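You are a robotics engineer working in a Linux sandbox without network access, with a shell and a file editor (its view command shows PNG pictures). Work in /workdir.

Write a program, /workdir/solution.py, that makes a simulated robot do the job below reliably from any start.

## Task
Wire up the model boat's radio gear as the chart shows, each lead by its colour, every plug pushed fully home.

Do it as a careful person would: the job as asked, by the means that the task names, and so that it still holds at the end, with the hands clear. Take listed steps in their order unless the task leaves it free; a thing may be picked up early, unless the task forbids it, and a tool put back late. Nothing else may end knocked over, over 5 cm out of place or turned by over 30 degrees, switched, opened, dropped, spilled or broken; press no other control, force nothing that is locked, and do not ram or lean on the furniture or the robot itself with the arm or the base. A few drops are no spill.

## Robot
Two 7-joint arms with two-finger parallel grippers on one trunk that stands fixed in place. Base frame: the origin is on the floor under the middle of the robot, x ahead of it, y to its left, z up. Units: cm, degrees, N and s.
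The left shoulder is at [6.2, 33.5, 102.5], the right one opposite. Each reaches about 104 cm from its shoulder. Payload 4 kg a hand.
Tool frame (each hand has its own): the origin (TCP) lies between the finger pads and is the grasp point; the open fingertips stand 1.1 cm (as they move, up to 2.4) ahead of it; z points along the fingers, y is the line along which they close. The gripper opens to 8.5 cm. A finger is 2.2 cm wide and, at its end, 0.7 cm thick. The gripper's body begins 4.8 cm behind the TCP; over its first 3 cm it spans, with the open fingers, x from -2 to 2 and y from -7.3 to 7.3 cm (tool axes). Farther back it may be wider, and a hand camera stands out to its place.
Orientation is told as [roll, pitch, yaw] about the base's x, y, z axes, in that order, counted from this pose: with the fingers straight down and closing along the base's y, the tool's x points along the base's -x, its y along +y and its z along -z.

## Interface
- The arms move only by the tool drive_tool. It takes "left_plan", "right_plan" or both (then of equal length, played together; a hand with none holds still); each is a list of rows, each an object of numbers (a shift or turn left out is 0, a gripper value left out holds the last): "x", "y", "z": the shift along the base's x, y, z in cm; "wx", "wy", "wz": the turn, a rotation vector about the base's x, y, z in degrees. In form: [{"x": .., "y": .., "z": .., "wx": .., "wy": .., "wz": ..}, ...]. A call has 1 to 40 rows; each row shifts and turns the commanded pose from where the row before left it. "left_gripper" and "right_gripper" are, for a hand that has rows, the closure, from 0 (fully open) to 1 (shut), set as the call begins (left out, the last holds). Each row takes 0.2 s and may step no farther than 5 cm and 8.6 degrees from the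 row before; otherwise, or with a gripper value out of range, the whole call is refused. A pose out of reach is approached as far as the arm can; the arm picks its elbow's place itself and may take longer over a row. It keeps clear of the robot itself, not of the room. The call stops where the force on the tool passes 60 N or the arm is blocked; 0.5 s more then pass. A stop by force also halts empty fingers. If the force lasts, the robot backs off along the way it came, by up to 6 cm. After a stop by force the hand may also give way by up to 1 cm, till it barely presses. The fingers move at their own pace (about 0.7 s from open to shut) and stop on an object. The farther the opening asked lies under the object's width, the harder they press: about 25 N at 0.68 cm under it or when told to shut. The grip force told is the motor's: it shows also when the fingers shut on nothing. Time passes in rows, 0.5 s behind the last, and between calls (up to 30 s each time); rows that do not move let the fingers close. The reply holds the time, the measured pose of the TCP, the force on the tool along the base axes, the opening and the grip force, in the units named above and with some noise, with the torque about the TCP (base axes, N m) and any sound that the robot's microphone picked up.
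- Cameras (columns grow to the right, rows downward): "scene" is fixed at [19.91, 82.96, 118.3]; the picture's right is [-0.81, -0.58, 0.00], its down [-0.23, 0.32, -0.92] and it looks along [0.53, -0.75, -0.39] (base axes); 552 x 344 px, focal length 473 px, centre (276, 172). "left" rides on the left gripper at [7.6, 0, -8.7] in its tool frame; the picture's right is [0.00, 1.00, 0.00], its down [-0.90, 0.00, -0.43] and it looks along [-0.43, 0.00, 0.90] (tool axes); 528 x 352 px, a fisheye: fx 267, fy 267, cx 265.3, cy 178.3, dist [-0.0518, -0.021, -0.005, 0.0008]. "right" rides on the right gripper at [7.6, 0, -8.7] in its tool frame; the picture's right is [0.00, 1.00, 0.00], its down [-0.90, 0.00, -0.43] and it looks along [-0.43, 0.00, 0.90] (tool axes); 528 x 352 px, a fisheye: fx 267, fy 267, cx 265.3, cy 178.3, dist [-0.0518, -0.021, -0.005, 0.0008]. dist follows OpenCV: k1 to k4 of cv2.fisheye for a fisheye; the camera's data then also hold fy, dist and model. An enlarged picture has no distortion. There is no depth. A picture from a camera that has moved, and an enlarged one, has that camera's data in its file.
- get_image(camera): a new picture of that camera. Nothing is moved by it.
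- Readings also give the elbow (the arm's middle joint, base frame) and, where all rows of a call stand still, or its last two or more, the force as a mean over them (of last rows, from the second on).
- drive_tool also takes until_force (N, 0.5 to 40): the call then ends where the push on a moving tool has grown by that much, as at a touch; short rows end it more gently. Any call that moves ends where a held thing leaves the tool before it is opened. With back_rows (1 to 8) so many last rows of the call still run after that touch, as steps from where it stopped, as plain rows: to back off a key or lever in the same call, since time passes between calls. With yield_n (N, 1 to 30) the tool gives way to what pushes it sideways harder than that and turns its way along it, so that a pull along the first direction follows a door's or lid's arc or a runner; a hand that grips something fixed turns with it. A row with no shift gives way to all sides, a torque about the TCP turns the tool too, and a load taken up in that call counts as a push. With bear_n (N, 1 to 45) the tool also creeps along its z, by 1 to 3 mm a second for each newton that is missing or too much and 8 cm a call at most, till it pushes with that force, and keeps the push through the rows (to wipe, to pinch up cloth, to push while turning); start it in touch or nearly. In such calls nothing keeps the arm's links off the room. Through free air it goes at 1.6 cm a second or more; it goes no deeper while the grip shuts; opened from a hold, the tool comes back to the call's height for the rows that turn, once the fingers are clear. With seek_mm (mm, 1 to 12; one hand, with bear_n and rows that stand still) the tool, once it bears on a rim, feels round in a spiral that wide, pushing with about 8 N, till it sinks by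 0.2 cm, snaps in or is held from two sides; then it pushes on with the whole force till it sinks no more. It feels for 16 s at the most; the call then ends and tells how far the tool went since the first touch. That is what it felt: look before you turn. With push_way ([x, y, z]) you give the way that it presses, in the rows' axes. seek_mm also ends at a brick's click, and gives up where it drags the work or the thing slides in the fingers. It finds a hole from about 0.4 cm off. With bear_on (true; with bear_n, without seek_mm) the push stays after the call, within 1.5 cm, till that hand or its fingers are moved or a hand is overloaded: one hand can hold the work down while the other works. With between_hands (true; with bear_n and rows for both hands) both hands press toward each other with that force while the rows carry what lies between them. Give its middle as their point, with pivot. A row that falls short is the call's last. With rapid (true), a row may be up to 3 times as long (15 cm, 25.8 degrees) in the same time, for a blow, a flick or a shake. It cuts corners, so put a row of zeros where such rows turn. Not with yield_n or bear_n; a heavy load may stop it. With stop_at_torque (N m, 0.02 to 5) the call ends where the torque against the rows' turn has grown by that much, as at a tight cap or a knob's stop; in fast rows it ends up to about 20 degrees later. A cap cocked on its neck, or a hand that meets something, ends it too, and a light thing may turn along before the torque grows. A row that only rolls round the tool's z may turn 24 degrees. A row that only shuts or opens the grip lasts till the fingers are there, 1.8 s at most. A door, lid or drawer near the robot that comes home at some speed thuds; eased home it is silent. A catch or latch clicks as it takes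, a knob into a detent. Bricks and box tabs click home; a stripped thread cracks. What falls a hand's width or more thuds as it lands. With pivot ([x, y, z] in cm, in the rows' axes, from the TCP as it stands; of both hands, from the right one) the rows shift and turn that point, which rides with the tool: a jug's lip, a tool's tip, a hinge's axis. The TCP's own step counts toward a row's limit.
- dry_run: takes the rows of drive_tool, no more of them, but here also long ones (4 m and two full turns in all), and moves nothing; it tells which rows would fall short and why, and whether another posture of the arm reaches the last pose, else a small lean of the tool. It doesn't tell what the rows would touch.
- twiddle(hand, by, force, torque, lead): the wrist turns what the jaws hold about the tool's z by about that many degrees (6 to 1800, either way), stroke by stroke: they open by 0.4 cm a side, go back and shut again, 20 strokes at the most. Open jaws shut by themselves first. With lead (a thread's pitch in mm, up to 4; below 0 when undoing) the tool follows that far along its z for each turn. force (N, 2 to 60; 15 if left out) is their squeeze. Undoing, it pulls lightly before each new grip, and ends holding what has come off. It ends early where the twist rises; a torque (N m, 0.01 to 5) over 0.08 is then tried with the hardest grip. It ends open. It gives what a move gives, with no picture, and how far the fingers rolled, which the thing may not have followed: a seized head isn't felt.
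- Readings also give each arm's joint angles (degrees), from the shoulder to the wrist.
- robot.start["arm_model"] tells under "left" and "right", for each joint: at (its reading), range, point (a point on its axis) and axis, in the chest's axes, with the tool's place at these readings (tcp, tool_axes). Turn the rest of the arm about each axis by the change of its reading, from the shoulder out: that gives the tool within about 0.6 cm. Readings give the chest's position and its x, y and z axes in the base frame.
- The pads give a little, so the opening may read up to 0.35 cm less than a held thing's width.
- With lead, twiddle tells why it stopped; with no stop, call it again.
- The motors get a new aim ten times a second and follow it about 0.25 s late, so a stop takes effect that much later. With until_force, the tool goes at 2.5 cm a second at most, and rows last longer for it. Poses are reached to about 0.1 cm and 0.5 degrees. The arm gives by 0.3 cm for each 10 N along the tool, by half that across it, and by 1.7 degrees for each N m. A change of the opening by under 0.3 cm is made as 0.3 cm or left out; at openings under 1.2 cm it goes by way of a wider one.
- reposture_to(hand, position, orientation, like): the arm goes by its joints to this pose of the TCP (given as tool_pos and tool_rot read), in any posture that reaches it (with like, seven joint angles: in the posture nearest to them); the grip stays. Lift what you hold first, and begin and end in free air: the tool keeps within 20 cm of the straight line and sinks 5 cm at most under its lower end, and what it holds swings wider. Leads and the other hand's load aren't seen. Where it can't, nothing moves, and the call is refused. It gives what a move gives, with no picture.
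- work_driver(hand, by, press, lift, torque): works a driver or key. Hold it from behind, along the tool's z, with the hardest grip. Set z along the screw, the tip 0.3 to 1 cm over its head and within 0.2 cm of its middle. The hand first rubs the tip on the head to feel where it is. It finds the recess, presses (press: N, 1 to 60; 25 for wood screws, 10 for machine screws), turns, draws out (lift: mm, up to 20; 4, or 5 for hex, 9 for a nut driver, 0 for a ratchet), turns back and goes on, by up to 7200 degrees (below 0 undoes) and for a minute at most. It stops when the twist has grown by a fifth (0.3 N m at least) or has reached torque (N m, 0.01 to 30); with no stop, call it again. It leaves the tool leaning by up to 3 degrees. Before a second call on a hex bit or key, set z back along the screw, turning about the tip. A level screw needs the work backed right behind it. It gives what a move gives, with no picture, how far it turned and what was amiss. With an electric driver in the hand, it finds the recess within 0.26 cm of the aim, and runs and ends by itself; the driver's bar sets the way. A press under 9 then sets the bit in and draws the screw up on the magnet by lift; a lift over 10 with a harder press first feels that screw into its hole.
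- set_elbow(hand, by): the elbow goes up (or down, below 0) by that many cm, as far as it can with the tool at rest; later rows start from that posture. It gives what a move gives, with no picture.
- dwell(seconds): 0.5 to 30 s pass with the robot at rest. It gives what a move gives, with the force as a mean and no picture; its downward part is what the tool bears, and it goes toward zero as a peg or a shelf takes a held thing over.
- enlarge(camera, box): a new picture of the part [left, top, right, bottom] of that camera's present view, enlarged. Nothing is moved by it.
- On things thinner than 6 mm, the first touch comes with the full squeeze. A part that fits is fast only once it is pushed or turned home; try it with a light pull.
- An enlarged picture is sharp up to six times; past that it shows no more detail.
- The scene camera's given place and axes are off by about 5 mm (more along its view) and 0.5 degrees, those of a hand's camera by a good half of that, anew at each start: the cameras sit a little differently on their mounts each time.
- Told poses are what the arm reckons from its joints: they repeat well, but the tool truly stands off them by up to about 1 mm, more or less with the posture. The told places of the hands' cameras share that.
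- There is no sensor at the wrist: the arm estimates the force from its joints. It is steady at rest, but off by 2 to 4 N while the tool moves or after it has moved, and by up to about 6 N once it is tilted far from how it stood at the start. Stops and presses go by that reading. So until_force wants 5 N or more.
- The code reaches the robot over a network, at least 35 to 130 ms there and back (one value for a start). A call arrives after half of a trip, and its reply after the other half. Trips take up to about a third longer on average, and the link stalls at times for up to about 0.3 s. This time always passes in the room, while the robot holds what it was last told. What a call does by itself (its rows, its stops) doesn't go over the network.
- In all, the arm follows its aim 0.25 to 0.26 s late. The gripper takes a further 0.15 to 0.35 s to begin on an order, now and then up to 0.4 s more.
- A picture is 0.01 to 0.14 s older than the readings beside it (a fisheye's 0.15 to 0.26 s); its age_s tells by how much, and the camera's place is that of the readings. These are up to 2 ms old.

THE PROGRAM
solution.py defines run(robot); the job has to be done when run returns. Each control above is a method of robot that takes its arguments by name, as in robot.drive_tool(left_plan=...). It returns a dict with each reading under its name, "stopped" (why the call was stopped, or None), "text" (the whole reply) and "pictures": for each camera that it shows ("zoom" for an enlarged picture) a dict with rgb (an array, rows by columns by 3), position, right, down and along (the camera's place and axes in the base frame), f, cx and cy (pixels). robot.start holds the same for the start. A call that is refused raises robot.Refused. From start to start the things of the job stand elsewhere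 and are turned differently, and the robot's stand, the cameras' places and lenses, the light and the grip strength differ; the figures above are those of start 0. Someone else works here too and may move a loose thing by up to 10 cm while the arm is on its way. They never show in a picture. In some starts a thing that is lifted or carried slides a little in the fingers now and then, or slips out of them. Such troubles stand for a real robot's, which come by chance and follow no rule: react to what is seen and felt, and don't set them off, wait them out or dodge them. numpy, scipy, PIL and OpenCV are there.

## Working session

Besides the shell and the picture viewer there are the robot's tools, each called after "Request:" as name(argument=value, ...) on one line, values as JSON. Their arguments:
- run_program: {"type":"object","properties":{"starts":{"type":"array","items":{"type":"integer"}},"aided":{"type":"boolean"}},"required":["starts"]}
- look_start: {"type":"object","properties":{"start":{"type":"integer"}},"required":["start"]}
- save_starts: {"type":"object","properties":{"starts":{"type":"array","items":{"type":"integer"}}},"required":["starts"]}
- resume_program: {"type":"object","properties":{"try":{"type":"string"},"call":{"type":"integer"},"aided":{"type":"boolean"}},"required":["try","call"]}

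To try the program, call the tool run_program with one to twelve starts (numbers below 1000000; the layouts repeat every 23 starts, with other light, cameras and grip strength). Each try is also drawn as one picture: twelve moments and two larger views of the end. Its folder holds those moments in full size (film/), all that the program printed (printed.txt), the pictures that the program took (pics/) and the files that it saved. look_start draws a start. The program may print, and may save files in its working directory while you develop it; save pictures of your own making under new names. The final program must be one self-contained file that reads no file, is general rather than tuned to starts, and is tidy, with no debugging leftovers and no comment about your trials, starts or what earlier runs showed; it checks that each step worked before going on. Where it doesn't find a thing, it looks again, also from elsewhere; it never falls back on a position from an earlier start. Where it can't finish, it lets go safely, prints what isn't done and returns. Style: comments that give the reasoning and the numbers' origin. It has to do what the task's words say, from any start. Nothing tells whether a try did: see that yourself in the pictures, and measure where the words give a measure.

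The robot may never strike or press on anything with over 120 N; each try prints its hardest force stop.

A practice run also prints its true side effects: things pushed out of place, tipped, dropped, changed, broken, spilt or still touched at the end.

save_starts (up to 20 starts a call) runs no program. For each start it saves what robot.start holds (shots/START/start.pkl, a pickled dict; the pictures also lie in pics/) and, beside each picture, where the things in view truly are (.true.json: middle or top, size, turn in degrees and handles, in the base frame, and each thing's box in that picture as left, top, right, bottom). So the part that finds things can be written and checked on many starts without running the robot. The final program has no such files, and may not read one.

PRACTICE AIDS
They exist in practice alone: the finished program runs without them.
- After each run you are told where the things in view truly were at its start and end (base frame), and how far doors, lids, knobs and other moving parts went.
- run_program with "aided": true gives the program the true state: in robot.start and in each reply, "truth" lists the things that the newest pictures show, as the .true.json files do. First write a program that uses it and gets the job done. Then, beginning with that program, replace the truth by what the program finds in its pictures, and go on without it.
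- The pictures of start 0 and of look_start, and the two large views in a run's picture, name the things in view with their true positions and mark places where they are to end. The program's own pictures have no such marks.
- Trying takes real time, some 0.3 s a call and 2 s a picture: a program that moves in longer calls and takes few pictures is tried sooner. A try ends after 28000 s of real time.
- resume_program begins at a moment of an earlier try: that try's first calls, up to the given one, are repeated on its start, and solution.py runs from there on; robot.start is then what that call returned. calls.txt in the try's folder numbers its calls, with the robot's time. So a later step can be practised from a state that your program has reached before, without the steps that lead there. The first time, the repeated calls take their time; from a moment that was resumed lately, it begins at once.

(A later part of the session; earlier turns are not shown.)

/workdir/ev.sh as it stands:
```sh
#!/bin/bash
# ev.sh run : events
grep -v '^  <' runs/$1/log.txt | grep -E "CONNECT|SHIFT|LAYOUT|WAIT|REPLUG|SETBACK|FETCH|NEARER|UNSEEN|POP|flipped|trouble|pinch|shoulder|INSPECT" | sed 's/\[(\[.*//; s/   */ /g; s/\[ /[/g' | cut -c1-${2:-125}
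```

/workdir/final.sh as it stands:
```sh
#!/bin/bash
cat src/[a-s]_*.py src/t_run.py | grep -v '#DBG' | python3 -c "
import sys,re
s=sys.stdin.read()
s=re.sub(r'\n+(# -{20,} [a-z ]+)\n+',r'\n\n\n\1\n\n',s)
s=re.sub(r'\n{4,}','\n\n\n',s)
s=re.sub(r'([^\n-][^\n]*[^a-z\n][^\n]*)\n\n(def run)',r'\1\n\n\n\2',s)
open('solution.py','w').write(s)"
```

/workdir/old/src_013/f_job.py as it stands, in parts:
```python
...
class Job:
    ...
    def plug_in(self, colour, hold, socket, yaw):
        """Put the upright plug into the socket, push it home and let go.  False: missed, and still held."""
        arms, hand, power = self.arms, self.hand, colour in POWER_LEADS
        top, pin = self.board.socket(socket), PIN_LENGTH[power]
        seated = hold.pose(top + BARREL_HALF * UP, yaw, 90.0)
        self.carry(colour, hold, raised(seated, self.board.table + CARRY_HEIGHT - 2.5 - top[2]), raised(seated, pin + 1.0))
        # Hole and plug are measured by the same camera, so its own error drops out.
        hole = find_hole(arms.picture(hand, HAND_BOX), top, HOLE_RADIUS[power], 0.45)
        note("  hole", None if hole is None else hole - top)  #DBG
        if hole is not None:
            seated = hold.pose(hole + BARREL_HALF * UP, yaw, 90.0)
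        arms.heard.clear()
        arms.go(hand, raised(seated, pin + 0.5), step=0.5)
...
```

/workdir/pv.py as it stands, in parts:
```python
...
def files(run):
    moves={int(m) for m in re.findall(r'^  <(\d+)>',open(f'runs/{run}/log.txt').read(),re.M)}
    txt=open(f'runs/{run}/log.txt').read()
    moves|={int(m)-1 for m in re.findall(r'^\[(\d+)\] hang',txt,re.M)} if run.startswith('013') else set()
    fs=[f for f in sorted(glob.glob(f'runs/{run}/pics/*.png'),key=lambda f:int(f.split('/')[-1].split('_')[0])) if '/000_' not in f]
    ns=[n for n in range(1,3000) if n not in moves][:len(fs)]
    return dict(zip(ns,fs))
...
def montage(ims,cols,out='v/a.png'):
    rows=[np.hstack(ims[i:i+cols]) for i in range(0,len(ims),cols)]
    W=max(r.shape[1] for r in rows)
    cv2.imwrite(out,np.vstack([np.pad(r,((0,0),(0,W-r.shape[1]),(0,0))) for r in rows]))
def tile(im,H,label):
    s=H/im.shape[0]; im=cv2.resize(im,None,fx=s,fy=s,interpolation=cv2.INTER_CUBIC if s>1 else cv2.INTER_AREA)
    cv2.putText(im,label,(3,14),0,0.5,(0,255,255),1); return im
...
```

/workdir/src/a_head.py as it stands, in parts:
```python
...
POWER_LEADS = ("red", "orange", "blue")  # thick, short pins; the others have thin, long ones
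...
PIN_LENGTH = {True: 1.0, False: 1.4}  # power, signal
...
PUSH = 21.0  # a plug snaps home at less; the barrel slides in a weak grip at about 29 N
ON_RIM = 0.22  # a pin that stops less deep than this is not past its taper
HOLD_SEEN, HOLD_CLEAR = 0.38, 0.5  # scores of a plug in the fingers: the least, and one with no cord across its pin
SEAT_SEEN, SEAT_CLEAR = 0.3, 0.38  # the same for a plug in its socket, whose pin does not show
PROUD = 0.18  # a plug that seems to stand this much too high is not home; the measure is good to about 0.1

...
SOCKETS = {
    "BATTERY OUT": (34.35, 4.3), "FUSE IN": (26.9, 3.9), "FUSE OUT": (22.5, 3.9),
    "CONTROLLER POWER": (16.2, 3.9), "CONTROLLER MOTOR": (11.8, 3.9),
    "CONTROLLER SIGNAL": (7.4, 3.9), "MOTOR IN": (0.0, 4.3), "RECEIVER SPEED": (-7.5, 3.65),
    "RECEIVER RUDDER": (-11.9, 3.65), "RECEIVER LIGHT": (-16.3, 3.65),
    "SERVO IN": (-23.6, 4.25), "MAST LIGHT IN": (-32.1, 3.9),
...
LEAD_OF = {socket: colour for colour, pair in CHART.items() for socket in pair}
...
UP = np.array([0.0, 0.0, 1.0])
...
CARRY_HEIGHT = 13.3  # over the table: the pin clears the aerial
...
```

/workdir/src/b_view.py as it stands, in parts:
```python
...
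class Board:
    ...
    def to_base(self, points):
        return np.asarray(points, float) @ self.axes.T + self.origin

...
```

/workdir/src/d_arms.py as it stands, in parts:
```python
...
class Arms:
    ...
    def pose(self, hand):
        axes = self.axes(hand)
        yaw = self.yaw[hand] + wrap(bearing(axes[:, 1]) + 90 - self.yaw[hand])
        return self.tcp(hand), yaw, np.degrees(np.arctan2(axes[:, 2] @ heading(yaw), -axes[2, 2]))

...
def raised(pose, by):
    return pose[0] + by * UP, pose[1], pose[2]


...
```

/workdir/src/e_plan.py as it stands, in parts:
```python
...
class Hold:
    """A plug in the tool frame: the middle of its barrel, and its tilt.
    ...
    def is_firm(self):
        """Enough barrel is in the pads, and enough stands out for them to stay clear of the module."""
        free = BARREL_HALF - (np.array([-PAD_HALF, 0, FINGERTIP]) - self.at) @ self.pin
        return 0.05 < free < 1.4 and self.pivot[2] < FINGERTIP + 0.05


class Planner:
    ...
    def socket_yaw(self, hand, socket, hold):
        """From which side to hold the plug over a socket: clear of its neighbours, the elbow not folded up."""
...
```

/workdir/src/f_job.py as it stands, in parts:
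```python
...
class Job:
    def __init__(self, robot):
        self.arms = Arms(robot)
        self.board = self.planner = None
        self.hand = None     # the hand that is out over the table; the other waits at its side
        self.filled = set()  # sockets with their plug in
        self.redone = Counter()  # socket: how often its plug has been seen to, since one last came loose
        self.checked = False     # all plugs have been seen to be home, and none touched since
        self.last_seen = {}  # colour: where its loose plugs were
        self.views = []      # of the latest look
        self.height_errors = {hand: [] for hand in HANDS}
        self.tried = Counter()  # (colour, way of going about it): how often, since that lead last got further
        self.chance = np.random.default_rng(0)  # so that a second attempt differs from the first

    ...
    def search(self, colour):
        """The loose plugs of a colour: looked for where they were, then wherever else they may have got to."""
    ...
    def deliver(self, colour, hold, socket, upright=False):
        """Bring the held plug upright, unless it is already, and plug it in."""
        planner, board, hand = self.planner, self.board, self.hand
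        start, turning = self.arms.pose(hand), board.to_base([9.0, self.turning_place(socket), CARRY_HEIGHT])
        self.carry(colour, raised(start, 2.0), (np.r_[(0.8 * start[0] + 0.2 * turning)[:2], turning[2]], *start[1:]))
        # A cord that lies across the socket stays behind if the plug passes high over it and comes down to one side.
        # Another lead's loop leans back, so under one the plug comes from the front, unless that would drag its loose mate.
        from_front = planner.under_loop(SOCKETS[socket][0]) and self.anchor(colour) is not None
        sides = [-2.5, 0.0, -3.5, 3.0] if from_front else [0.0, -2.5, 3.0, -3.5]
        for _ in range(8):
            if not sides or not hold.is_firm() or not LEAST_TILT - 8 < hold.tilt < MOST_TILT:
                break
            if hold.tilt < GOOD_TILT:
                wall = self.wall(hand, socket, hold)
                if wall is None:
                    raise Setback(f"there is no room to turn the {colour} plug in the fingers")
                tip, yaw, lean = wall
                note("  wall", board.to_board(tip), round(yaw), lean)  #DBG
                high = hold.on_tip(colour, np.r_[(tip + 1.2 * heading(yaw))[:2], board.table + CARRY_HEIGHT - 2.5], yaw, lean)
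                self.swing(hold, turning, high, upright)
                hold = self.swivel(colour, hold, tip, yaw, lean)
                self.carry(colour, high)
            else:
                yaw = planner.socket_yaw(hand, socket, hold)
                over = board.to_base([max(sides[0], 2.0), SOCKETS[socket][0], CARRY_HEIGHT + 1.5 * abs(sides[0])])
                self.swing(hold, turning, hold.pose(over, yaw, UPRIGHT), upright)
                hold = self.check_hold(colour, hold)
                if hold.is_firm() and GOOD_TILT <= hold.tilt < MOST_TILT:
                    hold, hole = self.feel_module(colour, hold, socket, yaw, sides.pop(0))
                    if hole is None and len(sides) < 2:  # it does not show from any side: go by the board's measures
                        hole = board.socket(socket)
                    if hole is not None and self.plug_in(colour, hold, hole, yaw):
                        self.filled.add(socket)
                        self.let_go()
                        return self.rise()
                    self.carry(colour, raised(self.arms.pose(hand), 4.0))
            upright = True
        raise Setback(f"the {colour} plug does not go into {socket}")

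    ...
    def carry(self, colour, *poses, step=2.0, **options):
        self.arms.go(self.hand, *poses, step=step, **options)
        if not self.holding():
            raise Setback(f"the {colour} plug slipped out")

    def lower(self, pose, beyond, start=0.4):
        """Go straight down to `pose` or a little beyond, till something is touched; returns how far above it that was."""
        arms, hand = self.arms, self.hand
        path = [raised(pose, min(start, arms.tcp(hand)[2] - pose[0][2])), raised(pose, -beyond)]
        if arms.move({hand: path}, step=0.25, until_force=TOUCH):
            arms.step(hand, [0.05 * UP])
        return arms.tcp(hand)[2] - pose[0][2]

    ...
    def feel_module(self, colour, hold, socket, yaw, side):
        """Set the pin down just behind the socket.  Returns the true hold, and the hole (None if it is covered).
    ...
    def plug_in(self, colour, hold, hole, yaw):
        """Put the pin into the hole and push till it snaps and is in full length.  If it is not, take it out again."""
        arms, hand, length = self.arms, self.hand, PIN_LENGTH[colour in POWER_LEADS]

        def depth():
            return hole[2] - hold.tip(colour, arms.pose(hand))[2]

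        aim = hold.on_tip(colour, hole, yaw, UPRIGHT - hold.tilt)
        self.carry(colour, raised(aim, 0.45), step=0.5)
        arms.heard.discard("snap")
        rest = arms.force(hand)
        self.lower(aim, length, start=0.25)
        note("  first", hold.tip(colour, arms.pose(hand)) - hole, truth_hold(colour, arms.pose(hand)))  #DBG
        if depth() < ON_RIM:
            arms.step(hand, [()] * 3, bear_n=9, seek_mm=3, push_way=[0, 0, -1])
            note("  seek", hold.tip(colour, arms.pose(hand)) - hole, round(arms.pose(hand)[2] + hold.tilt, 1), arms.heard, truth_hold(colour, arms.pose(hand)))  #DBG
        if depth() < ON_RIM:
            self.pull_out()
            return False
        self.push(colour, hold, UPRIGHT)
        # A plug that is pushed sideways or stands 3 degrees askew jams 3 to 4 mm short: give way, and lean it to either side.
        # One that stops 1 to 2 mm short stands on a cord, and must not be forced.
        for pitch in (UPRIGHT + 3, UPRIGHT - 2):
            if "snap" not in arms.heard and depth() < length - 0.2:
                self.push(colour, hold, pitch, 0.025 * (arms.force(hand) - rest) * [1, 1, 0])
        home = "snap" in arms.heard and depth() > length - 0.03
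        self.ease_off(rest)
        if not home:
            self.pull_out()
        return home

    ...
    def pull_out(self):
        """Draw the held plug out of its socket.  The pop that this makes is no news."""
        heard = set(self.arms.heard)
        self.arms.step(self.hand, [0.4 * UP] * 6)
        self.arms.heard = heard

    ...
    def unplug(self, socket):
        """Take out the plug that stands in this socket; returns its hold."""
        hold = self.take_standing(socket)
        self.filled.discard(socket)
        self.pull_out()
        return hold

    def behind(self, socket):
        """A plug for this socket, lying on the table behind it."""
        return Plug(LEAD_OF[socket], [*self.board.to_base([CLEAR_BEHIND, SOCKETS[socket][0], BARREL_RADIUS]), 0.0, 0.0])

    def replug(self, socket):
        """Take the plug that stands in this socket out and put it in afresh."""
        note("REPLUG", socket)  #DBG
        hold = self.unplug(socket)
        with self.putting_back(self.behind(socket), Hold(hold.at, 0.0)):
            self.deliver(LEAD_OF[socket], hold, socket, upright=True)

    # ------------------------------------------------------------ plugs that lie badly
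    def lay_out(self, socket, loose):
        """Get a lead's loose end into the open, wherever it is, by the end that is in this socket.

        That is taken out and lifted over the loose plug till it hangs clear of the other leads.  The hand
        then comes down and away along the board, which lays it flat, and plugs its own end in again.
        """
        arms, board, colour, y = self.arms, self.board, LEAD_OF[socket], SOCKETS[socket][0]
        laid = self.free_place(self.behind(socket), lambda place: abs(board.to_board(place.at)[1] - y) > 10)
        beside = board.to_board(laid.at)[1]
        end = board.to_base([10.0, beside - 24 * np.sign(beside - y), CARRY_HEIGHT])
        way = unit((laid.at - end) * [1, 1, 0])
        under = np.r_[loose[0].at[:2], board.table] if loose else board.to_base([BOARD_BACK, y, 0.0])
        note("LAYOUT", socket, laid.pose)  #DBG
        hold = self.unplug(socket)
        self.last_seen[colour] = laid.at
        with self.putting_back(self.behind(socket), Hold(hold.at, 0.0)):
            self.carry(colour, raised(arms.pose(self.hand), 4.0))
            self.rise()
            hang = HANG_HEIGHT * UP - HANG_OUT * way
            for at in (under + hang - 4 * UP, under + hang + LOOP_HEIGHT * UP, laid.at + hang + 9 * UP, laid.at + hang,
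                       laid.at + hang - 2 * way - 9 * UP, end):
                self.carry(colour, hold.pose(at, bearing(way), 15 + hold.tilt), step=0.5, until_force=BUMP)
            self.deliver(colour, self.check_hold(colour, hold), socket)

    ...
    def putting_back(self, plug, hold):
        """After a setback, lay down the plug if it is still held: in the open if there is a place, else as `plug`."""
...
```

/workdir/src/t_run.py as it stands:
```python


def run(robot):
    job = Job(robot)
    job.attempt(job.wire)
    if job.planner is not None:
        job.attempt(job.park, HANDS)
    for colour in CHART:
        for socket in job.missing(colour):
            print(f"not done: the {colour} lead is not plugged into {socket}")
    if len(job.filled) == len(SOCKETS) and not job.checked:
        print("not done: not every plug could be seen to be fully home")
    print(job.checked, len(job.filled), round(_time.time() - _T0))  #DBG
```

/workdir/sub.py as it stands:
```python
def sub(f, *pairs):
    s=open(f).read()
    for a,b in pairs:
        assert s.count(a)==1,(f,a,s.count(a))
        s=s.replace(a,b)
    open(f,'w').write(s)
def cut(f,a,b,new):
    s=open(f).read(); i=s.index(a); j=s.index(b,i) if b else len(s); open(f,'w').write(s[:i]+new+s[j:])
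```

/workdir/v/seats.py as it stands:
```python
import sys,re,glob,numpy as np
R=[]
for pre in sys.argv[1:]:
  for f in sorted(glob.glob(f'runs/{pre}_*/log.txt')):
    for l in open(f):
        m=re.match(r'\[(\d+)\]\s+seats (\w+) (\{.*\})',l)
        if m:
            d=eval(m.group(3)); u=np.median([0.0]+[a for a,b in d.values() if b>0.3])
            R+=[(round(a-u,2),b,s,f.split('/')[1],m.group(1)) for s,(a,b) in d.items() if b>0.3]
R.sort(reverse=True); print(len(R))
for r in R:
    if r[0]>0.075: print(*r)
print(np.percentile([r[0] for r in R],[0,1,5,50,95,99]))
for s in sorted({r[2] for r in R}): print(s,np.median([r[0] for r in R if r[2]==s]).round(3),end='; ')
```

```bash
cd /workdir && python3 - <<'EOF'
from sub import *
sub('src/a_head.py',
('PROUD = 0.18  # a plug that seems to stand this much too high is not home; the measure is good to about 0.1',
 'PROUD = 0.13  # a plug that seems to stand this much too high is not home; the measure is good to about 0.09'),
('ON_RIM = 0.22  # a pin that stops less deep than this is not past its taper\n',
 '''# How deep a pin goes under the push, by the arm's readings, which are good to 0.06: not past its taper, and home.
ON_RIM, HOME_DEPTH = 0.22, {True: 1.05, False: 1.5}
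'''))
sub('src/f_job.py',
('''        arms, hand, length = self.arms, self.hand, PIN_LENGTH[colour in POWER_LEADS]

''','''        arms, hand, power = self.arms, self.hand, colour in POWER_LEADS

'''),
('self.lower(aim, length, start=0.25)','self.lower(aim, PIN_LENGTH[power], start=0.25)'),
('jams 3 to 4 mm short','jams 4 mm short'),
('depth() < length - 0.2:','depth() < HOME_DEPTH[power] - 0.27:'),
('depth() > length - 0.03','depth() > HOME_DEPTH[power] - 0.07'),
('[0.4 * UP] * 6)','[0.4 * UP] * 9)'),
('''        self.checked = False ''','''        self.missed = Counter()  # socket: how often a plug has come to it in vain; the next comes from another side
        self.checked = False '''),
('''        # Another lead's loop leans back, so under one''','''        # Another lead's loop mostly leans back, so under one'''),
('''        for _ in range(8):
            if not sides or not hold.is_firm()''','''        tries = 0
        for _ in range(8):
            if tries == len(sides) or not hold.is_firm()'''),
('''                yaw = planner.socket_yaw(hand, socket, hold)
                over = board.to_base([max(sides[0], 2.0), SOCKETS[socket][0], CARRY_HEIGHT + 1.5 * abs(sides[0])])''',
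'''                yaw, side = planner.socket_yaw(hand, socket, hold), sides[self.missed[socket] % len(sides)]
                over = board.to_base([max(side, 2.0), SOCKETS[socket][0], CARRY_HEIGHT + 1.5 * abs(side)])'''),
('''                    hold, hole = self.feel_module(colour, hold, socket, yaw, sides.pop(0))
                    if hole is None and len(sides) < 2:''','''                    tries += 1
                    hold, hole = self.feel_module(colour, hold, socket, yaw, side)
                    if hole is None and tries > 2:'''),
('''                    self.carry(colour, raised(self.arms.pose(hand), 4.0))
''','''                    self.missed[socket] += 1
                    self.carry(colour, raised(self.arms.pose(hand), 3.0))
'''),
('''        hold = self.unplug(socket)
        with self.putting_back(self.behind(socket), Hold(hold.at, 0.0)):
            self.deliver(LEAD_OF''','''        hold = self.unplug(socket)
        self.missed[socket] += 1
        with self.putting_back(self.behind(socket), Hold(hold.at, 0.0)):
            self.deliver(LEAD_OF'''),
('self.carry(colour, raised(arms.pose(self.hand), 4.0))','self.carry(colour, raised(arms.pose(self.hand), 3.0))'),
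)
EOF
./final.sh; python3 lint.py; ./build.sh src/t_run.py; sed -n '/def deliver/,/def holding/p' src/f_job.py | grep -v DBG
```

```text
unused global _
unused global run
1865 lines; over 130: 5 over 140: 0 132
    def deliver(self, colour, hold, socket, upright=False):
        """Bring the held plug upright, unless it is already, and plug it in."""
        planner, board, hand = self.planner, self.board, self.hand
        start, turning = self.arms.pose(hand), board.to_base([9.0, self.turning_place(socket), CARRY_HEIGHT])
        self.carry(colour, raised(start, 2.0), (np.r_[(0.8 * start[0] + 0.2 * turning)[:2], turning[2]], *start[1:]))
        # A cord that lies across the socket stays behind if the plug passes high over it and comes down to one side.
        # Another lead's loop mostly leans back, so under one the plug comes from the front, unless that would drag its loose mate.
        from_front = planner.under_loop(SOCKETS[socket][0]) and self.anchor(colour) is not None
        sides = [-2.5, 0.0, -3.5, 3.0] if from_front else [0.0, -2.5, 3.0, -3.5]
        tries = 0
        for _ in range(8):
            if tries == len(sides) or not hold.is_firm() or not LEAST_TILT - 8 < hold.tilt < MOST_TILT:
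                break
            if hold.tilt < GOOD_TILT:
                wall = self.wall(hand, socket, hold)
                if wall is None:
                    raise Setback(f"there is no room to turn the {colour} plug in the fingers")
                tip, yaw, lean = wall
                high = hold.on_tip(colour, np.r_[(tip + 1.2 * heading(yaw))[:2], board.table + CARRY_HEIGHT - 2.5], yaw, lean)
                self.swing(hold, turning, high, upright)
                hold = self.swivel(colour, hold, tip, yaw, lean)
                self.carry(colour, high)
            else:
                yaw, side = planner.socket_yaw(hand, socket, hold), sides[self.missed[socket] % len(sides)]
                over = board.to_base([max(side, 2.0), SOCKETS[socket][0], CARRY_HEIGHT + 1.5 * abs(side)])
                self.swing(hold, turning, hold.pose(over, yaw, UPRIGHT), upright)
                hold = self.check_hold(colour, hold)
                if hold.is_firm() and GOOD_TILT <= hold.tilt < MOST_TILT:
                    tries += 1
                    hold, hole = self.feel_module(colour, hold, socket, yaw, side)
                    if hole is None and tries > 2:  # it does not show from any side: go by the board's measures
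                        hole = board.socket(socket)
                    if hole is not None and self.plug_in(colour, hold, hole, yaw):
                        self.filled.add(socket)
                        self.let_go()
                        return self.rise()
                    self.missed[socket] += 1
                    self.carry(colour, raised(self.arms.pose(hand), 3.0))
            upright = True
        raise Setback(f"the {colour} plug does not go into {socket}")

    def holding(self):
```

Request:
run_program(starts=[80,86,87,88,89,90,91,92,93,94,95,96])

```text
start 80: the program ran to its end; ended at 1413 s after 797 calls; force stops 0; side effects: none; picture: runs/033_start80/film.png
truly, at the start (base frame, cm): red lead middle [87.8, 6.4, 75.7]; red plug middle [80.9, 12.6, 74.6], turned -108.0 degrees; red plug middle [79.2, 7.3, 74.6], turned -108.0 degrees; orange lead middle [76.7, 35.9, 74.2]; orange plug middle [70.8, 28.7, 74.6], turned -57.0 degrees; blue lead middle [81.7, 12.6, 74.2]; blue plug middle [72.8, 15.7, 74.6], turned -93.0 degrees; blue plug middle [72.6, 10.2, 74.6], turned -93.0 degrees; yellow lead middle [85.7, -31.1, 74.2]; yellow plug middle [76.7, -27.5, 74.6], turned -96.0 degrees; yellow plug middle [76.6, -33.1, 74.6], turned -94.0 degrees; green lead middle [83.6, -42.5, 74.2]; green plug middle [75.5, -37.5, 74.6], turned -105.0 degrees; green plug middle [74.1, -42.9, 74.6], turned -105.0 degrees; white lead middle [84.9, -17.2, 74.2]; white plug middle [77.1, -15.7, 74.6], turned -103.0 degrees
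truly, at the end (base frame, cm): red lead middle [65.2, 21.8, 82.4]; red plug middle [60.8, 17.8, 79.1], turned -92.0 degrees; orange lead middle [66.1, 10.8, 82.5]; orange plug middle [60.8, 13.4, 79.1], turned -102.0 degrees; orange plug middle [60.8, 7.2, 79.1], turned -52.0 degrees; blue lead middle [59.7, -6.4, 79.9]; blue plug middle [60.8, -9.0, 79.5], turned -166.0 degrees; blue plug middle [60.8, 2.8, 79.1], turned -118.0 degrees; yellow lead middle [62.1, -6.3, 80.7]; yellow plug middle [60.8, -16.4, 78.7], turned -93.0 degrees; yellow plug middle [60.8, -1.6, 78.9], turned -17.0 degrees; green lead middle [65.0, -27.7, 81.9]; green plug middle [60.8, -32.6, 79.3], turned -116.0 degrees; green plug middle [60.8, -20.8, 78.7], turned -98.0 degrees; white lead middle [64.1, -32.7, 84.0]; white plug middle [60.8, -41.2, 78.9], turned -120.0 degrees
True 12 1230

start 86: the program ran to its end; ended at 1470 s after 812 calls; force stops 0; side effects: none; picture: runs/033_start86/film.png
truly, at the start (base frame, cm): red lead middle [83.1, 32.8, 74.4]; red plug middle [73.8, 32.9, 74.6], turned -73.0 degrees; red plug middle [75.3, 27.6, 74.6], turned -74.0 degrees; orange lead middle [80.2, 38.5, 74.2]; orange plug middle [72.7, 44.1, 74.6], turned -110.0 degrees; orange plug middle [70.9, 38.9, 74.6], turned -110.0 degrees; blue lead middle [81.7, 14.0, 74.2]; blue plug middle [73.5, 18.4, 74.6], turned -101.0 degrees; blue plug middle [72.4, 12.9, 74.6], turned -101.0 degrees; yellow lead middle [87.5, -7.9, 74.2]; yellow plug middle [79.7, -4.6, 74.6], turned -97.0 degrees; yellow plug middle [79.0, -10.1, 74.6], turned -97.0 degrees; green lead middle [86.5, -18.8, 74.2]; green plug middle [76.9, -19.6, 74.6], turned -69.0 degrees; green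 plug middle [78.9, -24.7, 74.6], turned -69.0 degrees; white lead middle [80.7, 1.9, 74.2]
truly, at the end (base frame, cm): red lead middle [65.8, 41.4, 81.6]; red plug middle [60.8, 45.2, 79.5], turned -88.0 degrees; red plug middle [60.8, 37.8, 79.1], turned -62.0 degrees; orange lead middle [58.2, 26.6, 82.4]; orange plug middle [60.8, 33.4, 79.1], turned -61.0 degrees; orange plug middle [60.8, 27.2, 79.1], turned 22.0 degrees; blue lead middle [66.0, 17.8, 83.1]; blue plug middle [60.8, 22.8, 79.1], turned -78.0 degrees; blue plug middle [60.8, 11.0, 79.5], turned -49.0 degrees; yellow lead middle [58.0, 13.8, 81.0]; yellow plug middle [60.8, 18.4, 78.9], turned 130.0 degrees; yellow plug middle [60.8, 3.6, 78.7], turned -80.0 degrees; green lead middle [64.1, -5.1, 80.4]; green plug middle [60.8, -12.6, 79.3], turned -65.0 degrees; green plug middle [60.8, -0.8, 78.7], turned -15.0 degrees; white lead middle [64.2, -14.3, 80.9]
True 12 1260

start 87: the program ran to its end; ended at 1552 s after 855 calls; force stops 0; side effects: none; picture: runs/033_start87/film.png
truly, at the start (base frame, cm): red lead middle [81.4, 25.8, 74.3]; red plug middle [75.7, 33.0, 74.6], turned -125.0 degrees; red plug middle [72.3, 28.7, 74.7], turned -123.0 degrees; orange lead middle [80.5, 40.8, 74.2]; orange plug middle [72.3, 45.2, 74.6], turned -101.0 degrees; orange plug middle [71.2, 39.8, 74.6], turned -101.0 degrees; blue lead middle [80.5, 23.2, 74.3]; blue plug middle [71.0, 22.3, 74.7], turned -67.0 degrees; blue plug middle [73.4, 17.4, 74.7], turned -70.0 degrees; yellow lead middle [81.7, -9.1, 74.2]; yellow plug middle [72.2, -8.4, 74.6], turned -78.0 degrees; yellow plug middle [73.4, -13.8, 74.6], turned -78.0 degrees; green lead middle [90.5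, -18.6, 74.2]; green plug middle [81.2, -16.3, 74.6], turned -87.0 degrees; green plug middle [81.4, -21.8, 74.6], turned -87.0 degrees; white lead middle [82.0, 5.3, 74.2]
truly, at the end (base frame, cm): red lead middle [64.2, 39.0, 79.7]; red plug middle [60.8, 45.2, 79.5], turned -134.0 degrees; red plug middle [60.8, 37.8, 79.1], turned 68.0 degrees; orange lead middle [64.2, 27.4, 82.1]; orange plug middle [60.8, 27.2, 79.1], turned -128.0 degrees; orange plug middle [60.8, 33.4, 79.1], turned -71.0 degrees; blue lead middle [63.6, 18.9, 81.6]; blue plug middle [60.8, 11.0, 79.5], turned -126.0 degrees; blue plug middle [60.8, 22.8, 79.1], turned -81.0 degrees; yellow lead middle [62.6, 13.6, 81.0]; yellow plug middle [60.8, 3.6, 78.7], turned -67.0 degrees; yellow plug middle [60.8, 18.4, 78.9], turned -17.0 degrees; green lead middle [64.7, -6.4, 80.1]; green plug middle [60.8, -0.8, 78.7], turned 160.0 degrees; green plug middle [60.8, -12.6, 79.3], turned -92.0 degrees; white lead middle [62.9, -11.0, 80.7]
setback: the fingers did not close on the cord
True 12 1375

start 88: the program ran to its end; ended at 1660 s after 883 calls; force stops 0; side effects: none; picture: runs/033_start88/film.png
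truly, at the start (base frame, cm): red lead middle [81.9, 22.7, 74.4]; red plug middle [72.6, 22.4, 74.6], turned -71.0 degrees; red plug middle [74.2, 17.2, 74.6], turned -73.0 degrees; orange lead middle [80.5, 27.3, 74.2]; orange plug middle [75.4, 34.9, 74.6], turned -127.0 degrees; orange plug middle [71.6, 30.8, 74.6], turned -128.0 degrees; blue lead middle [82.3, 5.2, 74.2]; blue plug middle [74.8, 10.8, 74.6], turned -109.0 degrees; blue plug middle [72.9, 5.6, 74.6], turned -110.0 degrees; yellow lead middle [84.1, -20.3, 74.2]; yellow plug middle [76.1, -15.0, 74.6], turned -107.0 degrees; yellow plug middle [74.5, -20.3, 74.6], turned -107.0 degrees; green lead middle [92.9, -28.0, 74.2]; green plug middle [83.5, -26.1, 74.6], turned -60.0 degrees; green plug middle [86.3, -30.9, 74.6], turned -60.0 degrees; white lead middle [85.3, -3.7, 74.2]
truly, at the end (base frame, cm): red lead middle [64.2, 34.1, 81.7]; red plug middle [60.8, 27.8, 79.1], turned -84.0 degrees; red plug middle [60.8, 35.2, 79.5], turned -56.0 degrees; orange lead middle [63.7, 16.9, 82.1]; orange plug middle [60.7, 17.2, 79.1], turned -138.0 degrees; orange plug middle [60.8, 23.4, 79.1], turned -74.0 degrees; blue lead middle [63.6, 6.2, 81.7]; blue plug middle [60.8, 1.0, 79.5], turned 79.0 degrees; blue plug middle [60.8, 12.8, 79.1], turned -94.0 degrees; yellow lead middle [57.0, 2.8, 81.5]; yellow plug middle [60.8, 8.4, 78.9], turned -177.0 degrees; yellow plug middle [60.8, -6.4, 78.7], turned -84.0 degrees; green lead middle [63.9, -16.9, 80.1]; green plug middle [60.8, -10.8, 78.7], turned -154.0 degrees; green plug middle [60.8, -22.6, 79.3], turned -99.0 degrees; white lead middle [65.4, -23.1, 84.0]
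setback: another cord is caught with the orange plug
setback: another cord is caught with the orange plug
True 12 1433

start 89: the program ran to its end; ended at 1722 s after 947 calls; force stops 0; side effects: none; picture: runs/033_start89/film.png
truly, at the start (base frame, cm): red lead middle [84.6, 21.0, 74.2]; red plug middle [75.6, 23.4, 74.6], turned -88.0 degrees; red plug middle [75.8, 17.9, 74.6], turned -88.0 degrees; orange lead middle [88.7, 35.9, 74.2]; orange plug middle [79.3, 35.5, 74.6], turned -70.0 degrees; orange plug middle [81.2, 30.3, 74.6], turned -71.0 degrees; blue lead middle [80.9, 8.1, 74.2]; blue plug middle [71.6, 9.2, 74.6], turned -80.0 degrees; blue plug middle [72.6, 3.8, 74.6], turned -80.0 degrees; yellow lead middle [80.9, -10.3, 74.2]; yellow plug middle [71.9, -13.6, 74.6], turned -53.0 degrees; yellow plug middle [75.3, -18.0, 74.6], turned -53.0 degrees; green lead middle [86.4, -31.8, 74.2]; green plug middle [76.8, -31.7, 74.6], turned -74.0 degrees; green plug middle [78.4, -37.0, 74.6], turned -74.0 degrees; white lead middle [86.7, -3.9, 74.8]
truly, at the end (base frame, cm): red lead middle [64.2, 34.1, 81.7]; red plug middle [60.8, 27.8, 79.1], turned -85.0 degrees; red plug middle [60.8, 35.2, 79.5], turned -59.0 degrees; orange lead middle [57.8, 16.9, 82.2]; orange plug middle [60.8, 23.4, 79.1], turned -71.0 degrees; orange plug middle [60.8, 17.2, 79.1], turned 39.0 degrees; blue lead middle [64.2, 5.8, 79.8]; blue plug middle [60.8, 12.8, 79.1], turned -109.0 degrees; blue plug middle [60.8, 1.0, 79.5], turned 43.0 degrees; yellow lead middle [60.1, 4.0, 80.6]; yellow plug middle [60.8, -6.4, 78.7], turned -81.0 degrees; yellow plug middle [60.8, 8.4, 78.9], turned 14.0 degrees; green lead middle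 [64.0, -14.8, 80.4]; green plug middle [60.8, -22.6, 79.3], turned -83.0 degrees; green plug middle [60.8, -10.8, 78.7], turned -21.0 degrees; white lead middle [64.9, -22.7, 83.1]
setback: the right hand did not get there (stopped in row 3 (right hand): the held thing left the tool; the commanded pose is now the measured one)
setback: the yellow plug does not go into CONTROLLER SIGNAL
True 12 1482

start 90: the program ran to its end; ended at 1326 s after 705 calls; force stops 0; side effects: none; picture: runs/033_start90/film.png
truly, at the start (base frame, cm): red lead middle [81.5, 32.7, 74.2]; red plug middle [72.2, 32.3, 74.6], turned -70.0 degrees; red plug middle [74.0, 27.0, 74.6], turned -71.0 degrees; orange lead middle [85.4, 38.9, 74.3]; orange plug middle [77.3, 43.6, 74.6], turned -103.0 degrees; orange plug middle [76.1, 38.2, 74.7], turned -104.0 degrees; blue lead middle [81.6, 20.0, 74.2]; blue plug middle [72.3, 20.8, 74.6], turned -78.0 degrees; blue plug middle [73.4, 15.4, 74.6], turned -78.0 degrees; yellow lead middle [86.5, -15.6, 74.2]; yellow plug middle [78.6, -10.3, 74.6], turned -108.0 degrees; yellow plug middle [76.9, -15.5, 74.6], turned -106.0 degrees; green lead middle [87.4, -22.6, 74.4]; green plug middle [77.8, -22.6, 74.6], turned -74.0 degrees; green plug middle [79.4, -27.9, 74.6], turned -73.0 degrees; white lead middle [83.9, 8.7, 74.2]
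truly, at the end (base frame, cm): red lead middle [63.7, 39.8, 81.5]; red plug middle [60.8, 32.8, 79.1], turned -66.0 degrees; red plug middle [60.8, 40.2, 79.5], turned -48.0 degrees; orange lead middle [64.4, 22.8, 81.9]; orange plug middle [60.8, 22.2, 79.1], turned -132.0 degrees; orange plug middle [60.8, 28.4, 79.1], turned -70.0 degrees; blue lead middle [65.7, 12.7, 80.9]; blue plug middle [60.8, 17.8, 79.1], turned -83.0 degrees; blue plug middle [60.8, 6.0, 79.5], turned -80.0 degrees; yellow lead middle [62.5, 8.6, 81.6]; yellow plug middle [60.8, -1.4, 78.7], turned -75.0 degrees; yellow plug middle [60.8, 13.4, 78.9], turned -18.0 degrees; green lead middle [64.1, -10.0, 80.3]; green plug middle [60.8, -17.6, 79.3], turned -81.0 degrees; green plug middle [60.8, -5.8, 78.7], turned -17.0 degrees; white lead middle [57.5, -20.6, 81.2]
True 12 1234

start 91: the program ran to its end; ended at 1194 s after 658 calls; force stops 0; side effects: none; picture: runs/033_start91/film.png
truly, at the start (base frame, cm): red lead middle [81.9, 15.9, 74.3]; red plug middle [76.1, 23.2, 74.7], turned -124.0 degrees; red plug middle [72.9, 18.7, 74.7], turned -125.0 degrees; orange lead middle [87.0, 32.6, 74.2]; orange plug middle [80.1, 39.0, 74.6], turned -116.0 degrees; orange plug middle [77.7, 34.0, 74.6], turned -116.0 degrees; blue lead middle [82.5, 11.9, 74.3]; blue plug middle [73.4, 9.1, 74.6], turned -57.0 degrees; blue plug middle [76.7, 4.6, 74.6], turned -57.0 degrees; yellow lead middle [88.8, -18.0, 75.6]; yellow plug middle [81.8, -11.4, 74.6], turned -108.0 degrees; yellow plug middle [80.0, -16.7, 74.6], turned -109.0 degrees; green lead middle [84.2, -33.9, 74.2]; green plug middle [76.6, -28.1, 74.6], turned -111.0 degrees; green plug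 middle [74.7, -33.3, 74.6], turned -111.0 degrees; white lead middle [82.4, -10.6, 74.2]
truly, at the end (base frame, cm): red lead middle [63.7, 34.6, 81.9]; red plug middle [60.8, 27.8, 79.1], turned -111.0 degrees; red plug middle [60.8, 35.2, 79.5], turned -63.0 degrees; orange lead middle [63.4, 16.8, 81.7]; orange plug middle [60.8, 17.2, 79.1], turned -145.0 degrees; orange plug middle [60.8, 23.4, 79.1], turned -75.0 degrees; blue lead middle [66.2, 7.3, 82.0]; blue plug middle [60.8, 12.8, 79.1], turned -96.0 degrees; blue plug middle [60.8, 1.0, 79.5], turned -69.0 degrees; yellow lead middle [57.3, 3.4, 81.6]; yellow plug middle [60.8, -6.4, 78.7], turned 93.0 degrees; yellow plug middle [60.8, 8.4, 78.9], turned -63.0 degrees; green lead middle [60.9, -17.1, 87.3]; green plug middle [60.8, -22.6, 79.3], turned 122.0 degrees; green plug middle [60.8, -10.8, 78.7], turned -86.0 degrees; white lead middle [65.0, -22.7, 82.5]
True 12 1089

start 92: the program ran to its end; ended at 1190 s after 658 calls; force stops 0; side effects: none; picture: runs/033_start92/film.png
truly, at the start (base frame, cm): red lead middle [84.5, 35.9, 74.2]; red plug middle [75.3, 37.2, 74.6], turned -81.0 degrees; red plug middle [76.2, 31.7, 74.6], turned -81.0 degrees; orange lead middle [81.6, 45.1, 74.2]; orange plug middle [72.5, 47.4, 74.6], turned -87.0 degrees; orange plug middle [72.8, 41.8, 74.6], turned -87.0 degrees; blue lead middle [85.1, 23.4, 74.2]; blue plug middle [76.0, 26.9, 74.6], turned -75.0 degrees; blue plug middle [77.4, 21.6, 74.6], turned -75.0 degrees; yellow lead middle [87.5, -5.6, 74.2]; yellow plug middle [79.5, -2.0, 74.6], turned -63.0 degrees; yellow plug middle [82.0, -6.9, 74.6], turned -63.0 degrees; green lead middle [82.8, -16.4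, 74.2]; green plug middle [73.2, -16.1, 74.6], turned -75.0 degrees; green plug middle [74.7, -21.4, 74.6], turned -75.0 degrees; white lead middle [84.9, 12.0, 74.2]
truly, at the end (base frame, cm): red lead middle [66.2, 42.0, 82.9]; red plug middle [60.8, 45.2, 79.5], turned -88.0 degrees; red plug middle [60.8, 37.8, 79.1], turned -62.0 degrees; orange lead middle [64.5, 28.0, 81.9]; orange plug middle [60.8, 27.2, 79.1], turned -131.0 degrees; orange plug middle [60.8, 33.4, 79.1], turned -73.0 degrees; blue lead middle [64.4, 14.5, 81.5]; blue plug middle [60.8, 22.8, 79.1], turned -130.0 degrees; blue plug middle [60.8, 11.0, 79.5], turned -110.0 degrees; yellow lead middle [60.3, 13.7, 80.9]; yellow plug middle [60.8, 3.6, 78.7], turned -73.0 degrees; yellow plug middle [60.8, 18.4, 78.9], turned 128.0 degrees; green lead middle [64.1, -5.0, 80.4]; green plug middle [60.8, -12.6, 79.3], turned -72.0 degrees; green plug middle [60.8, -0.8, 78.7], turned -17.0 degrees; white lead middle [61.9, -15.7, 80.6]
True 12 1135

start 93: the program ran to its end; ended at 1323 s after 722 calls; force stops 0; side effects: none; picture: runs/033_start93/film.png
truly, at the start (base frame, cm): red lead middle [86.1, 18.4, 74.2]; red plug middle [79.5, 20.8, 74.6], turned -118.0 degrees; red plug middle [76.9, 15.9, 74.6], turned -118.0 degrees; orange lead middle [82.5, 40.0, 74.2]; orange plug middle [73.3, 38.0, 74.6], turned -61.0 degrees; orange plug middle [76.0, 33.2, 74.6], turned -61.0 degrees; blue lead middle [81.5, 7.2, 74.2]; blue plug middle [73.0, 11.1, 74.6], turned -98.0 degrees; blue plug middle [72.2, 5.7, 74.6], turned -98.0 degrees; yellow lead middle [88.0, -17.6, 74.2]; yellow plug middle [82.0, -13.2, 74.6], turned -115.0 degrees; yellow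 plug middle [79.6, -18.2, 74.6], turned -115.0 degrees; green lead middle [81.4, -29.1, 74.2]; green plug middle [72.3, -32.0, 74.6], turned -55.0 degrees; green plug middle [75.4, -36.6, 74.6], turned -55.0 degrees; white lead middle [86.9, -2.9, 74.2]
truly, at the end (base frame, cm): red lead middle [62.3, 33.8, 81.0]; red plug middle [60.8, 35.2, 79.5], turned 122.0 degrees; red plug middle [60.8, 27.8, 79.1], turned -84.0 degrees; orange lead middle [57.6, 17.2, 82.5]; orange plug middle [60.8, 23.4, 79.1], turned -70.0 degrees; orange plug middle [60.8, 17.2, 79.1], turned 8.0 degrees; blue lead middle [64.6, 5.7, 80.4]; blue plug middle [60.8, 12.8, 79.1], turned -112.0 degrees; blue plug middle [60.8, 1.0, 79.5], turned 17.0 degrees; yellow lead middle [57.6, 3.1, 82.1]; yellow plug middle [60.8, 8.4, 78.9], turned 134.0 degrees; yellow plug middle [60.8, -6.4, 78.7], turned -88.0 degrees; green lead middle [63.9, -14.8, 80.4]; green plug middle [60.8, -22.6, 79.3], turned -91.0 degrees; green plug middle [60.8, -10.8, 78.7], turned -23.0 degrees; white lead middle [65.1, -22.9, 82.4]
True 12 1232

start 94: the program ran to its end; ended at 1344 s after 732 calls; force stops 0; side effects: none; picture: runs/033_start94/film.png
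truly, at the start (base frame, cm): red lead middle [86.1, 14.7, 74.2]; red plug middle [76.9, 13.1, 74.6], turned -63.0 degrees; red plug middle [79.4, 8.2, 74.6], turned -63.0 degrees; orange lead middle [81.0, 22.2, 74.2]; orange plug middle [72.1, 25.3, 74.6], turned -92.0 degrees; orange plug middle [72.0, 19.7, 74.6], turned -92.0 degrees; blue lead middle [80.4, -6.0, 74.2]; blue plug middle [73.2, 0.0, 74.6], turned -113.0 degrees; blue plug middle [71.0, -5.2, 74.6], turned -113.0 degrees; yellow lead middle [91.3, -31.7, 75.3]; yellow plug middle [85.4, -23.9, 74.6], turned -118.0 degrees; yellow plug middle [82.9, -28.7, 74.6], turned -118.0 degrees; green lead middle [81.5, -34.7, 74.2]; green plug middle [72.7, -31.0, 74.6], turned -96.0 degrees; green plug middle [72.2, -36.6, 74.6], turned -96.0 degrees; white lead middle [84.8, -10.0, 74.3]
truly, at the end (base frame, cm): red lead middle [63.3, 25.0, 81.5]; red plug middle [60.9, 17.8, 79.1], turned -90.0 degrees; red plug middle [60.8, 25.2, 79.5], turned -30.0 degrees; orange lead middle [62.9, 6.2, 81.5]; orange plug middle [60.8, 7.2, 79.1], turned -156.0 degrees; orange plug middle [60.8, 13.4, 79.1], turned -105.0 degrees; blue lead middle [64.5, -4.1, 80.3]; blue plug middle [60.7, 2.8, 79.1], turned -98.0 degrees; blue plug middle [60.8, -9.0, 79.5], turned 32.0 degrees; yellow lead middle [64.0, -8.2, 80.5]; yellow plug middle [60.8, -1.6, 78.9], turned -158.0 degrees; yellow plug middle [60.8, -16.4, 78.7], turned -90.0 degrees; green lead middle [64.2, -25.6, 80.7]; green plug middle [60.8, -32.6, 79.3], turned -79.0 degrees; green plug middle [60.8, -20.8, 78.7], turned -40.0 degrees; white lead middle [64.6, -32.5, 83.6]
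setback: the fingers did not close on the cord
True 12 1206

start 95: the program ran to its end; ended at 1235 s after 673 calls; force stops 0; side effects: none; picture: runs/033_start95/film.png
truly, at the start (base frame, cm): red lead middle [87.3, 19.4, 74.3]; red plug middle [79.0, 20.9, 74.6], turned -81.0 degrees; red plug middle [79.8, 15.4, 74.6], turned -81.0 degrees; orange lead middle [86.4, 29.2, 74.2]; orange plug middle [80.8, 36.7, 74.6], turned -126.0 degrees; orange plug middle [77.6, 32.2, 74.6], turned -126.0 degrees; blue lead middle [82.3, 5.8, 74.2]; blue plug middle [74.5, 11.0, 74.6], turned -106.0 degrees; blue plug middle [72.9, 5.6, 74.6], turned -106.0 degrees; yellow lead middle [82.2, -12.4, 74.2]; yellow plug middle [72.7, -13.9, 74.6], turned -64.0 degrees; yellow plug middle [75.2, -18.9, 74.6], turned -64.0 degrees; green lead middle [81.4, -25.1, 74.2]; green plug middle [72.0, -23.5, 74.6], turned -83.0 degrees; green plug middle [72.7, -29.0, 74.6], turned -83.0 degrees; white lead middle [81.3, -2.8, 74.2]
truly, at the end (base frame, cm): red lead middle [62.9, 34.0, 83.2]; red plug middle [60.8, 27.8, 79.1], turned -73.0 degrees; red plug middle [60.8, 35.2, 79.5], turned -86.0 degrees; orange lead middle [63.9, 17.1, 82.0]; orange plug middle [60.8, 17.2, 79.1], turned -138.0 degrees; orange plug middle [60.8, 23.4, 79.1], turned -73.0 degrees; blue lead middle [62.6, 9.7, 81.1]; blue plug middle [60.8, 12.8, 79.1], turned -96.0 degrees; blue plug middle [60.8, 1.0, 79.5], turned -54.0 degrees; yellow lead middle [61.8, 3.7, 81.0]; yellow plug middle [60.8, -6.4, 78.7], turned -67.0 degrees; yellow plug middle [60.8, 8.4, 78.9], turned -12.0 degrees; green lead middle [64.1, -15.0, 80.4]; green plug middle [60.8, -22.6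, 79.3], turned -85.0 degrees; green plug middle [60.8, -10.8, 78.7], turned -25.0 degrees; white lead middle [65.0, -22.9, 83.0]
True 12 1141

start 96: the program ran to its end; ended at 1488 s after 782 calls; force stops 0; side effects: none; picture: runs/033_start96/film.png
truly, at the start (base frame, cm): red lead middle [86.4, 25.2, 74.2]; red plug middle [78.3, 25.3, 74.6], turned -86.0 degrees; red plug middle [78.7, 19.8, 74.6], turned -86.0 degrees; orange lead middle [81.0, 35.9, 74.2]; orange plug middle [74.7, 42.8, 74.6], turned -120.0 degrees; orange plug middle [71.9, 37.9, 74.6], turned -120.0 degrees; blue lead middle [86.3, 13.5, 74.2]; blue plug middle [78.3, 16.0, 74.6], turned -97.0 degrees; blue plug middle [77.7, 10.6, 74.6], turned -97.0 degrees; yellow lead middle [80.7, -15.2, 74.2]; yellow plug middle [72.5, -10.3, 74.6], turned -104.0 degrees; yellow plug middle [71.1, -15.6, 74.6], turned -105.0 degrees; green lead middle [90.6, -21.5, 74.2]; green plug middle [81.1, -22.5, 74.6], turned -67.0 degrees; green plug middle [83.3, -27.6, 74.6], turned -67.0 degrees; white lead middle [81.1, -0.2, 74.2]
truly, at the end (base frame, cm): red lead middle [62.1, 40.5, 81.9]; red plug middle [60.8, 32.8, 79.1], turned -68.0 degrees; red plug middle [60.8, 40.2, 79.5], turned -48.0 degrees; orange lead middle [63.8, 22.0, 81.9]; orange plug middle [60.8, 22.2, 79.1], turned -135.0 degrees; orange plug middle [60.8, 28.4, 79.1], turned -81.0 degrees; blue lead middle [58.6, 13.8, 82.8]; blue plug middle [60.8, 17.8, 79.1], turned -117.0 degrees; blue plug middle [60.8, 6.0, 79.5], turned -110.0 degrees; yellow lead middle [62.6, 8.7, 80.8]; yellow plug middle [60.8, -1.4, 78.7], turned -67.0 degrees; yellow plug middle [60.8, 13.4, 78.9],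 turned -39.0 degrees; green lead middle [64.6, -11.5, 80.2]; green plug middle [60.8, -5.8, 78.7], turned 130.0 degrees; green plug middle [60.8, -17.6, 79.3], turned -93.0 degrees; white lead middle [65.0, -18.2, 82.6]
True 12 1294
```

```bash
cd /workdir && ./ev.sh 033_start89 110 | grep -B2 -A6 "trouble\|SETBACK" | head -24; python3 v/seats.py 033 | head -8; cat > v/whites.py <<'EOF'
import sys,re,glob; sys.path.insert(0,'.')
import pv,cv2
ims=[]
for f in sorted(glob.glob(f'runs/{sys.argv[1]}_*/log.txt')):
    run=f.split('/')[1]; F=pv.files(run); L=[l for l in open(f) if 'seats right' in l]
    n=int(re.search(r'\d+',L[-1]).group()); d=eval(L[-1][L[-1].index('{'):]); ks=[k for k in F if k<=n][-len(d):]
    for k,s in zip(ks,d):
        if 'LIGHT' in s: ims.append(pv.tile(cv2.imread(F[k]),150,f'{run[9:]} {d[s][0]}'))
pv.montage(ims,8)
EOF
python3 v/whites.py 033
```

```text
[320] CONNECT yellow RECEIVER SPEED right [72.12 -13.54 74.63 36.84 0. ] 0 []
[368] CONNECT yellow CONTROLLER SIGNAL right [74.36 -18.03 74.63 101.51 0. ] 14 []
[396] trouble: the right hand did not get there (stopped in row 3 (right hand): the held thing left the tool; 
[396] SETBACK the right hand did not get there (stopped in row 3 (right hand): the held thing left the tool; t
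[430] INSPECT set()
[430] REPLUG CONTROLLER SIGNAL
[506] trouble: the yellow plug does not go into CONTROLLER SIGNAL
[513] SETBACK the yellow plug does not go into CONTROLLER SIGNAL
[527] LAYOUT RECEIVER SPEED [77.22 -17.18 74.63 147.38 0. ]
[588] CONNECT yellow CONTROLLER SIGNAL right [72.81 -7.59 74.63 12.38 0. ] 0 []
[638] CONNECT orange FUSE OUT left [79.33 35.45 74.63 19.66 0. ] -4 []
[686] CONNECT orange CONTROLLER POWER left [78.42 27.81 74.63 225.72 0. ] 14 []
[723] CONNECT green SERVO IN right [77.01 -31.78 74.63 376.41 0. ] 0 []
[771] CONNECT green RECEIVER RUDDER right [76.03 -31.42 74.63 110.39 0. ] 14 []
156
0.18 0.4 MOTOR IN 033_start86 735
0.15 0.7 RECEIVER SPEED 033_start86 735
0.09 0.67 RECEIVER SPEED 033_start87 852
[-0.09   -0.0735 -0.0425  0.      0.04    0.117 ]
BATTERY OUT 0.0; CONTROLLER MOTOR 0.03; CONTROLLER POWER 0.0; CONTROLLER SIGNAL 0.01; FUSE IN 0.0; FUSE OUT 0.0; MAST LIGHT IN -0.03; MOTOR IN 0.0; RECEIVER LIGHT 0.0; RECEIVER RUDDER -0.02; RECEIVER SPEED 0.01; SERVO IN -0.02; 
```

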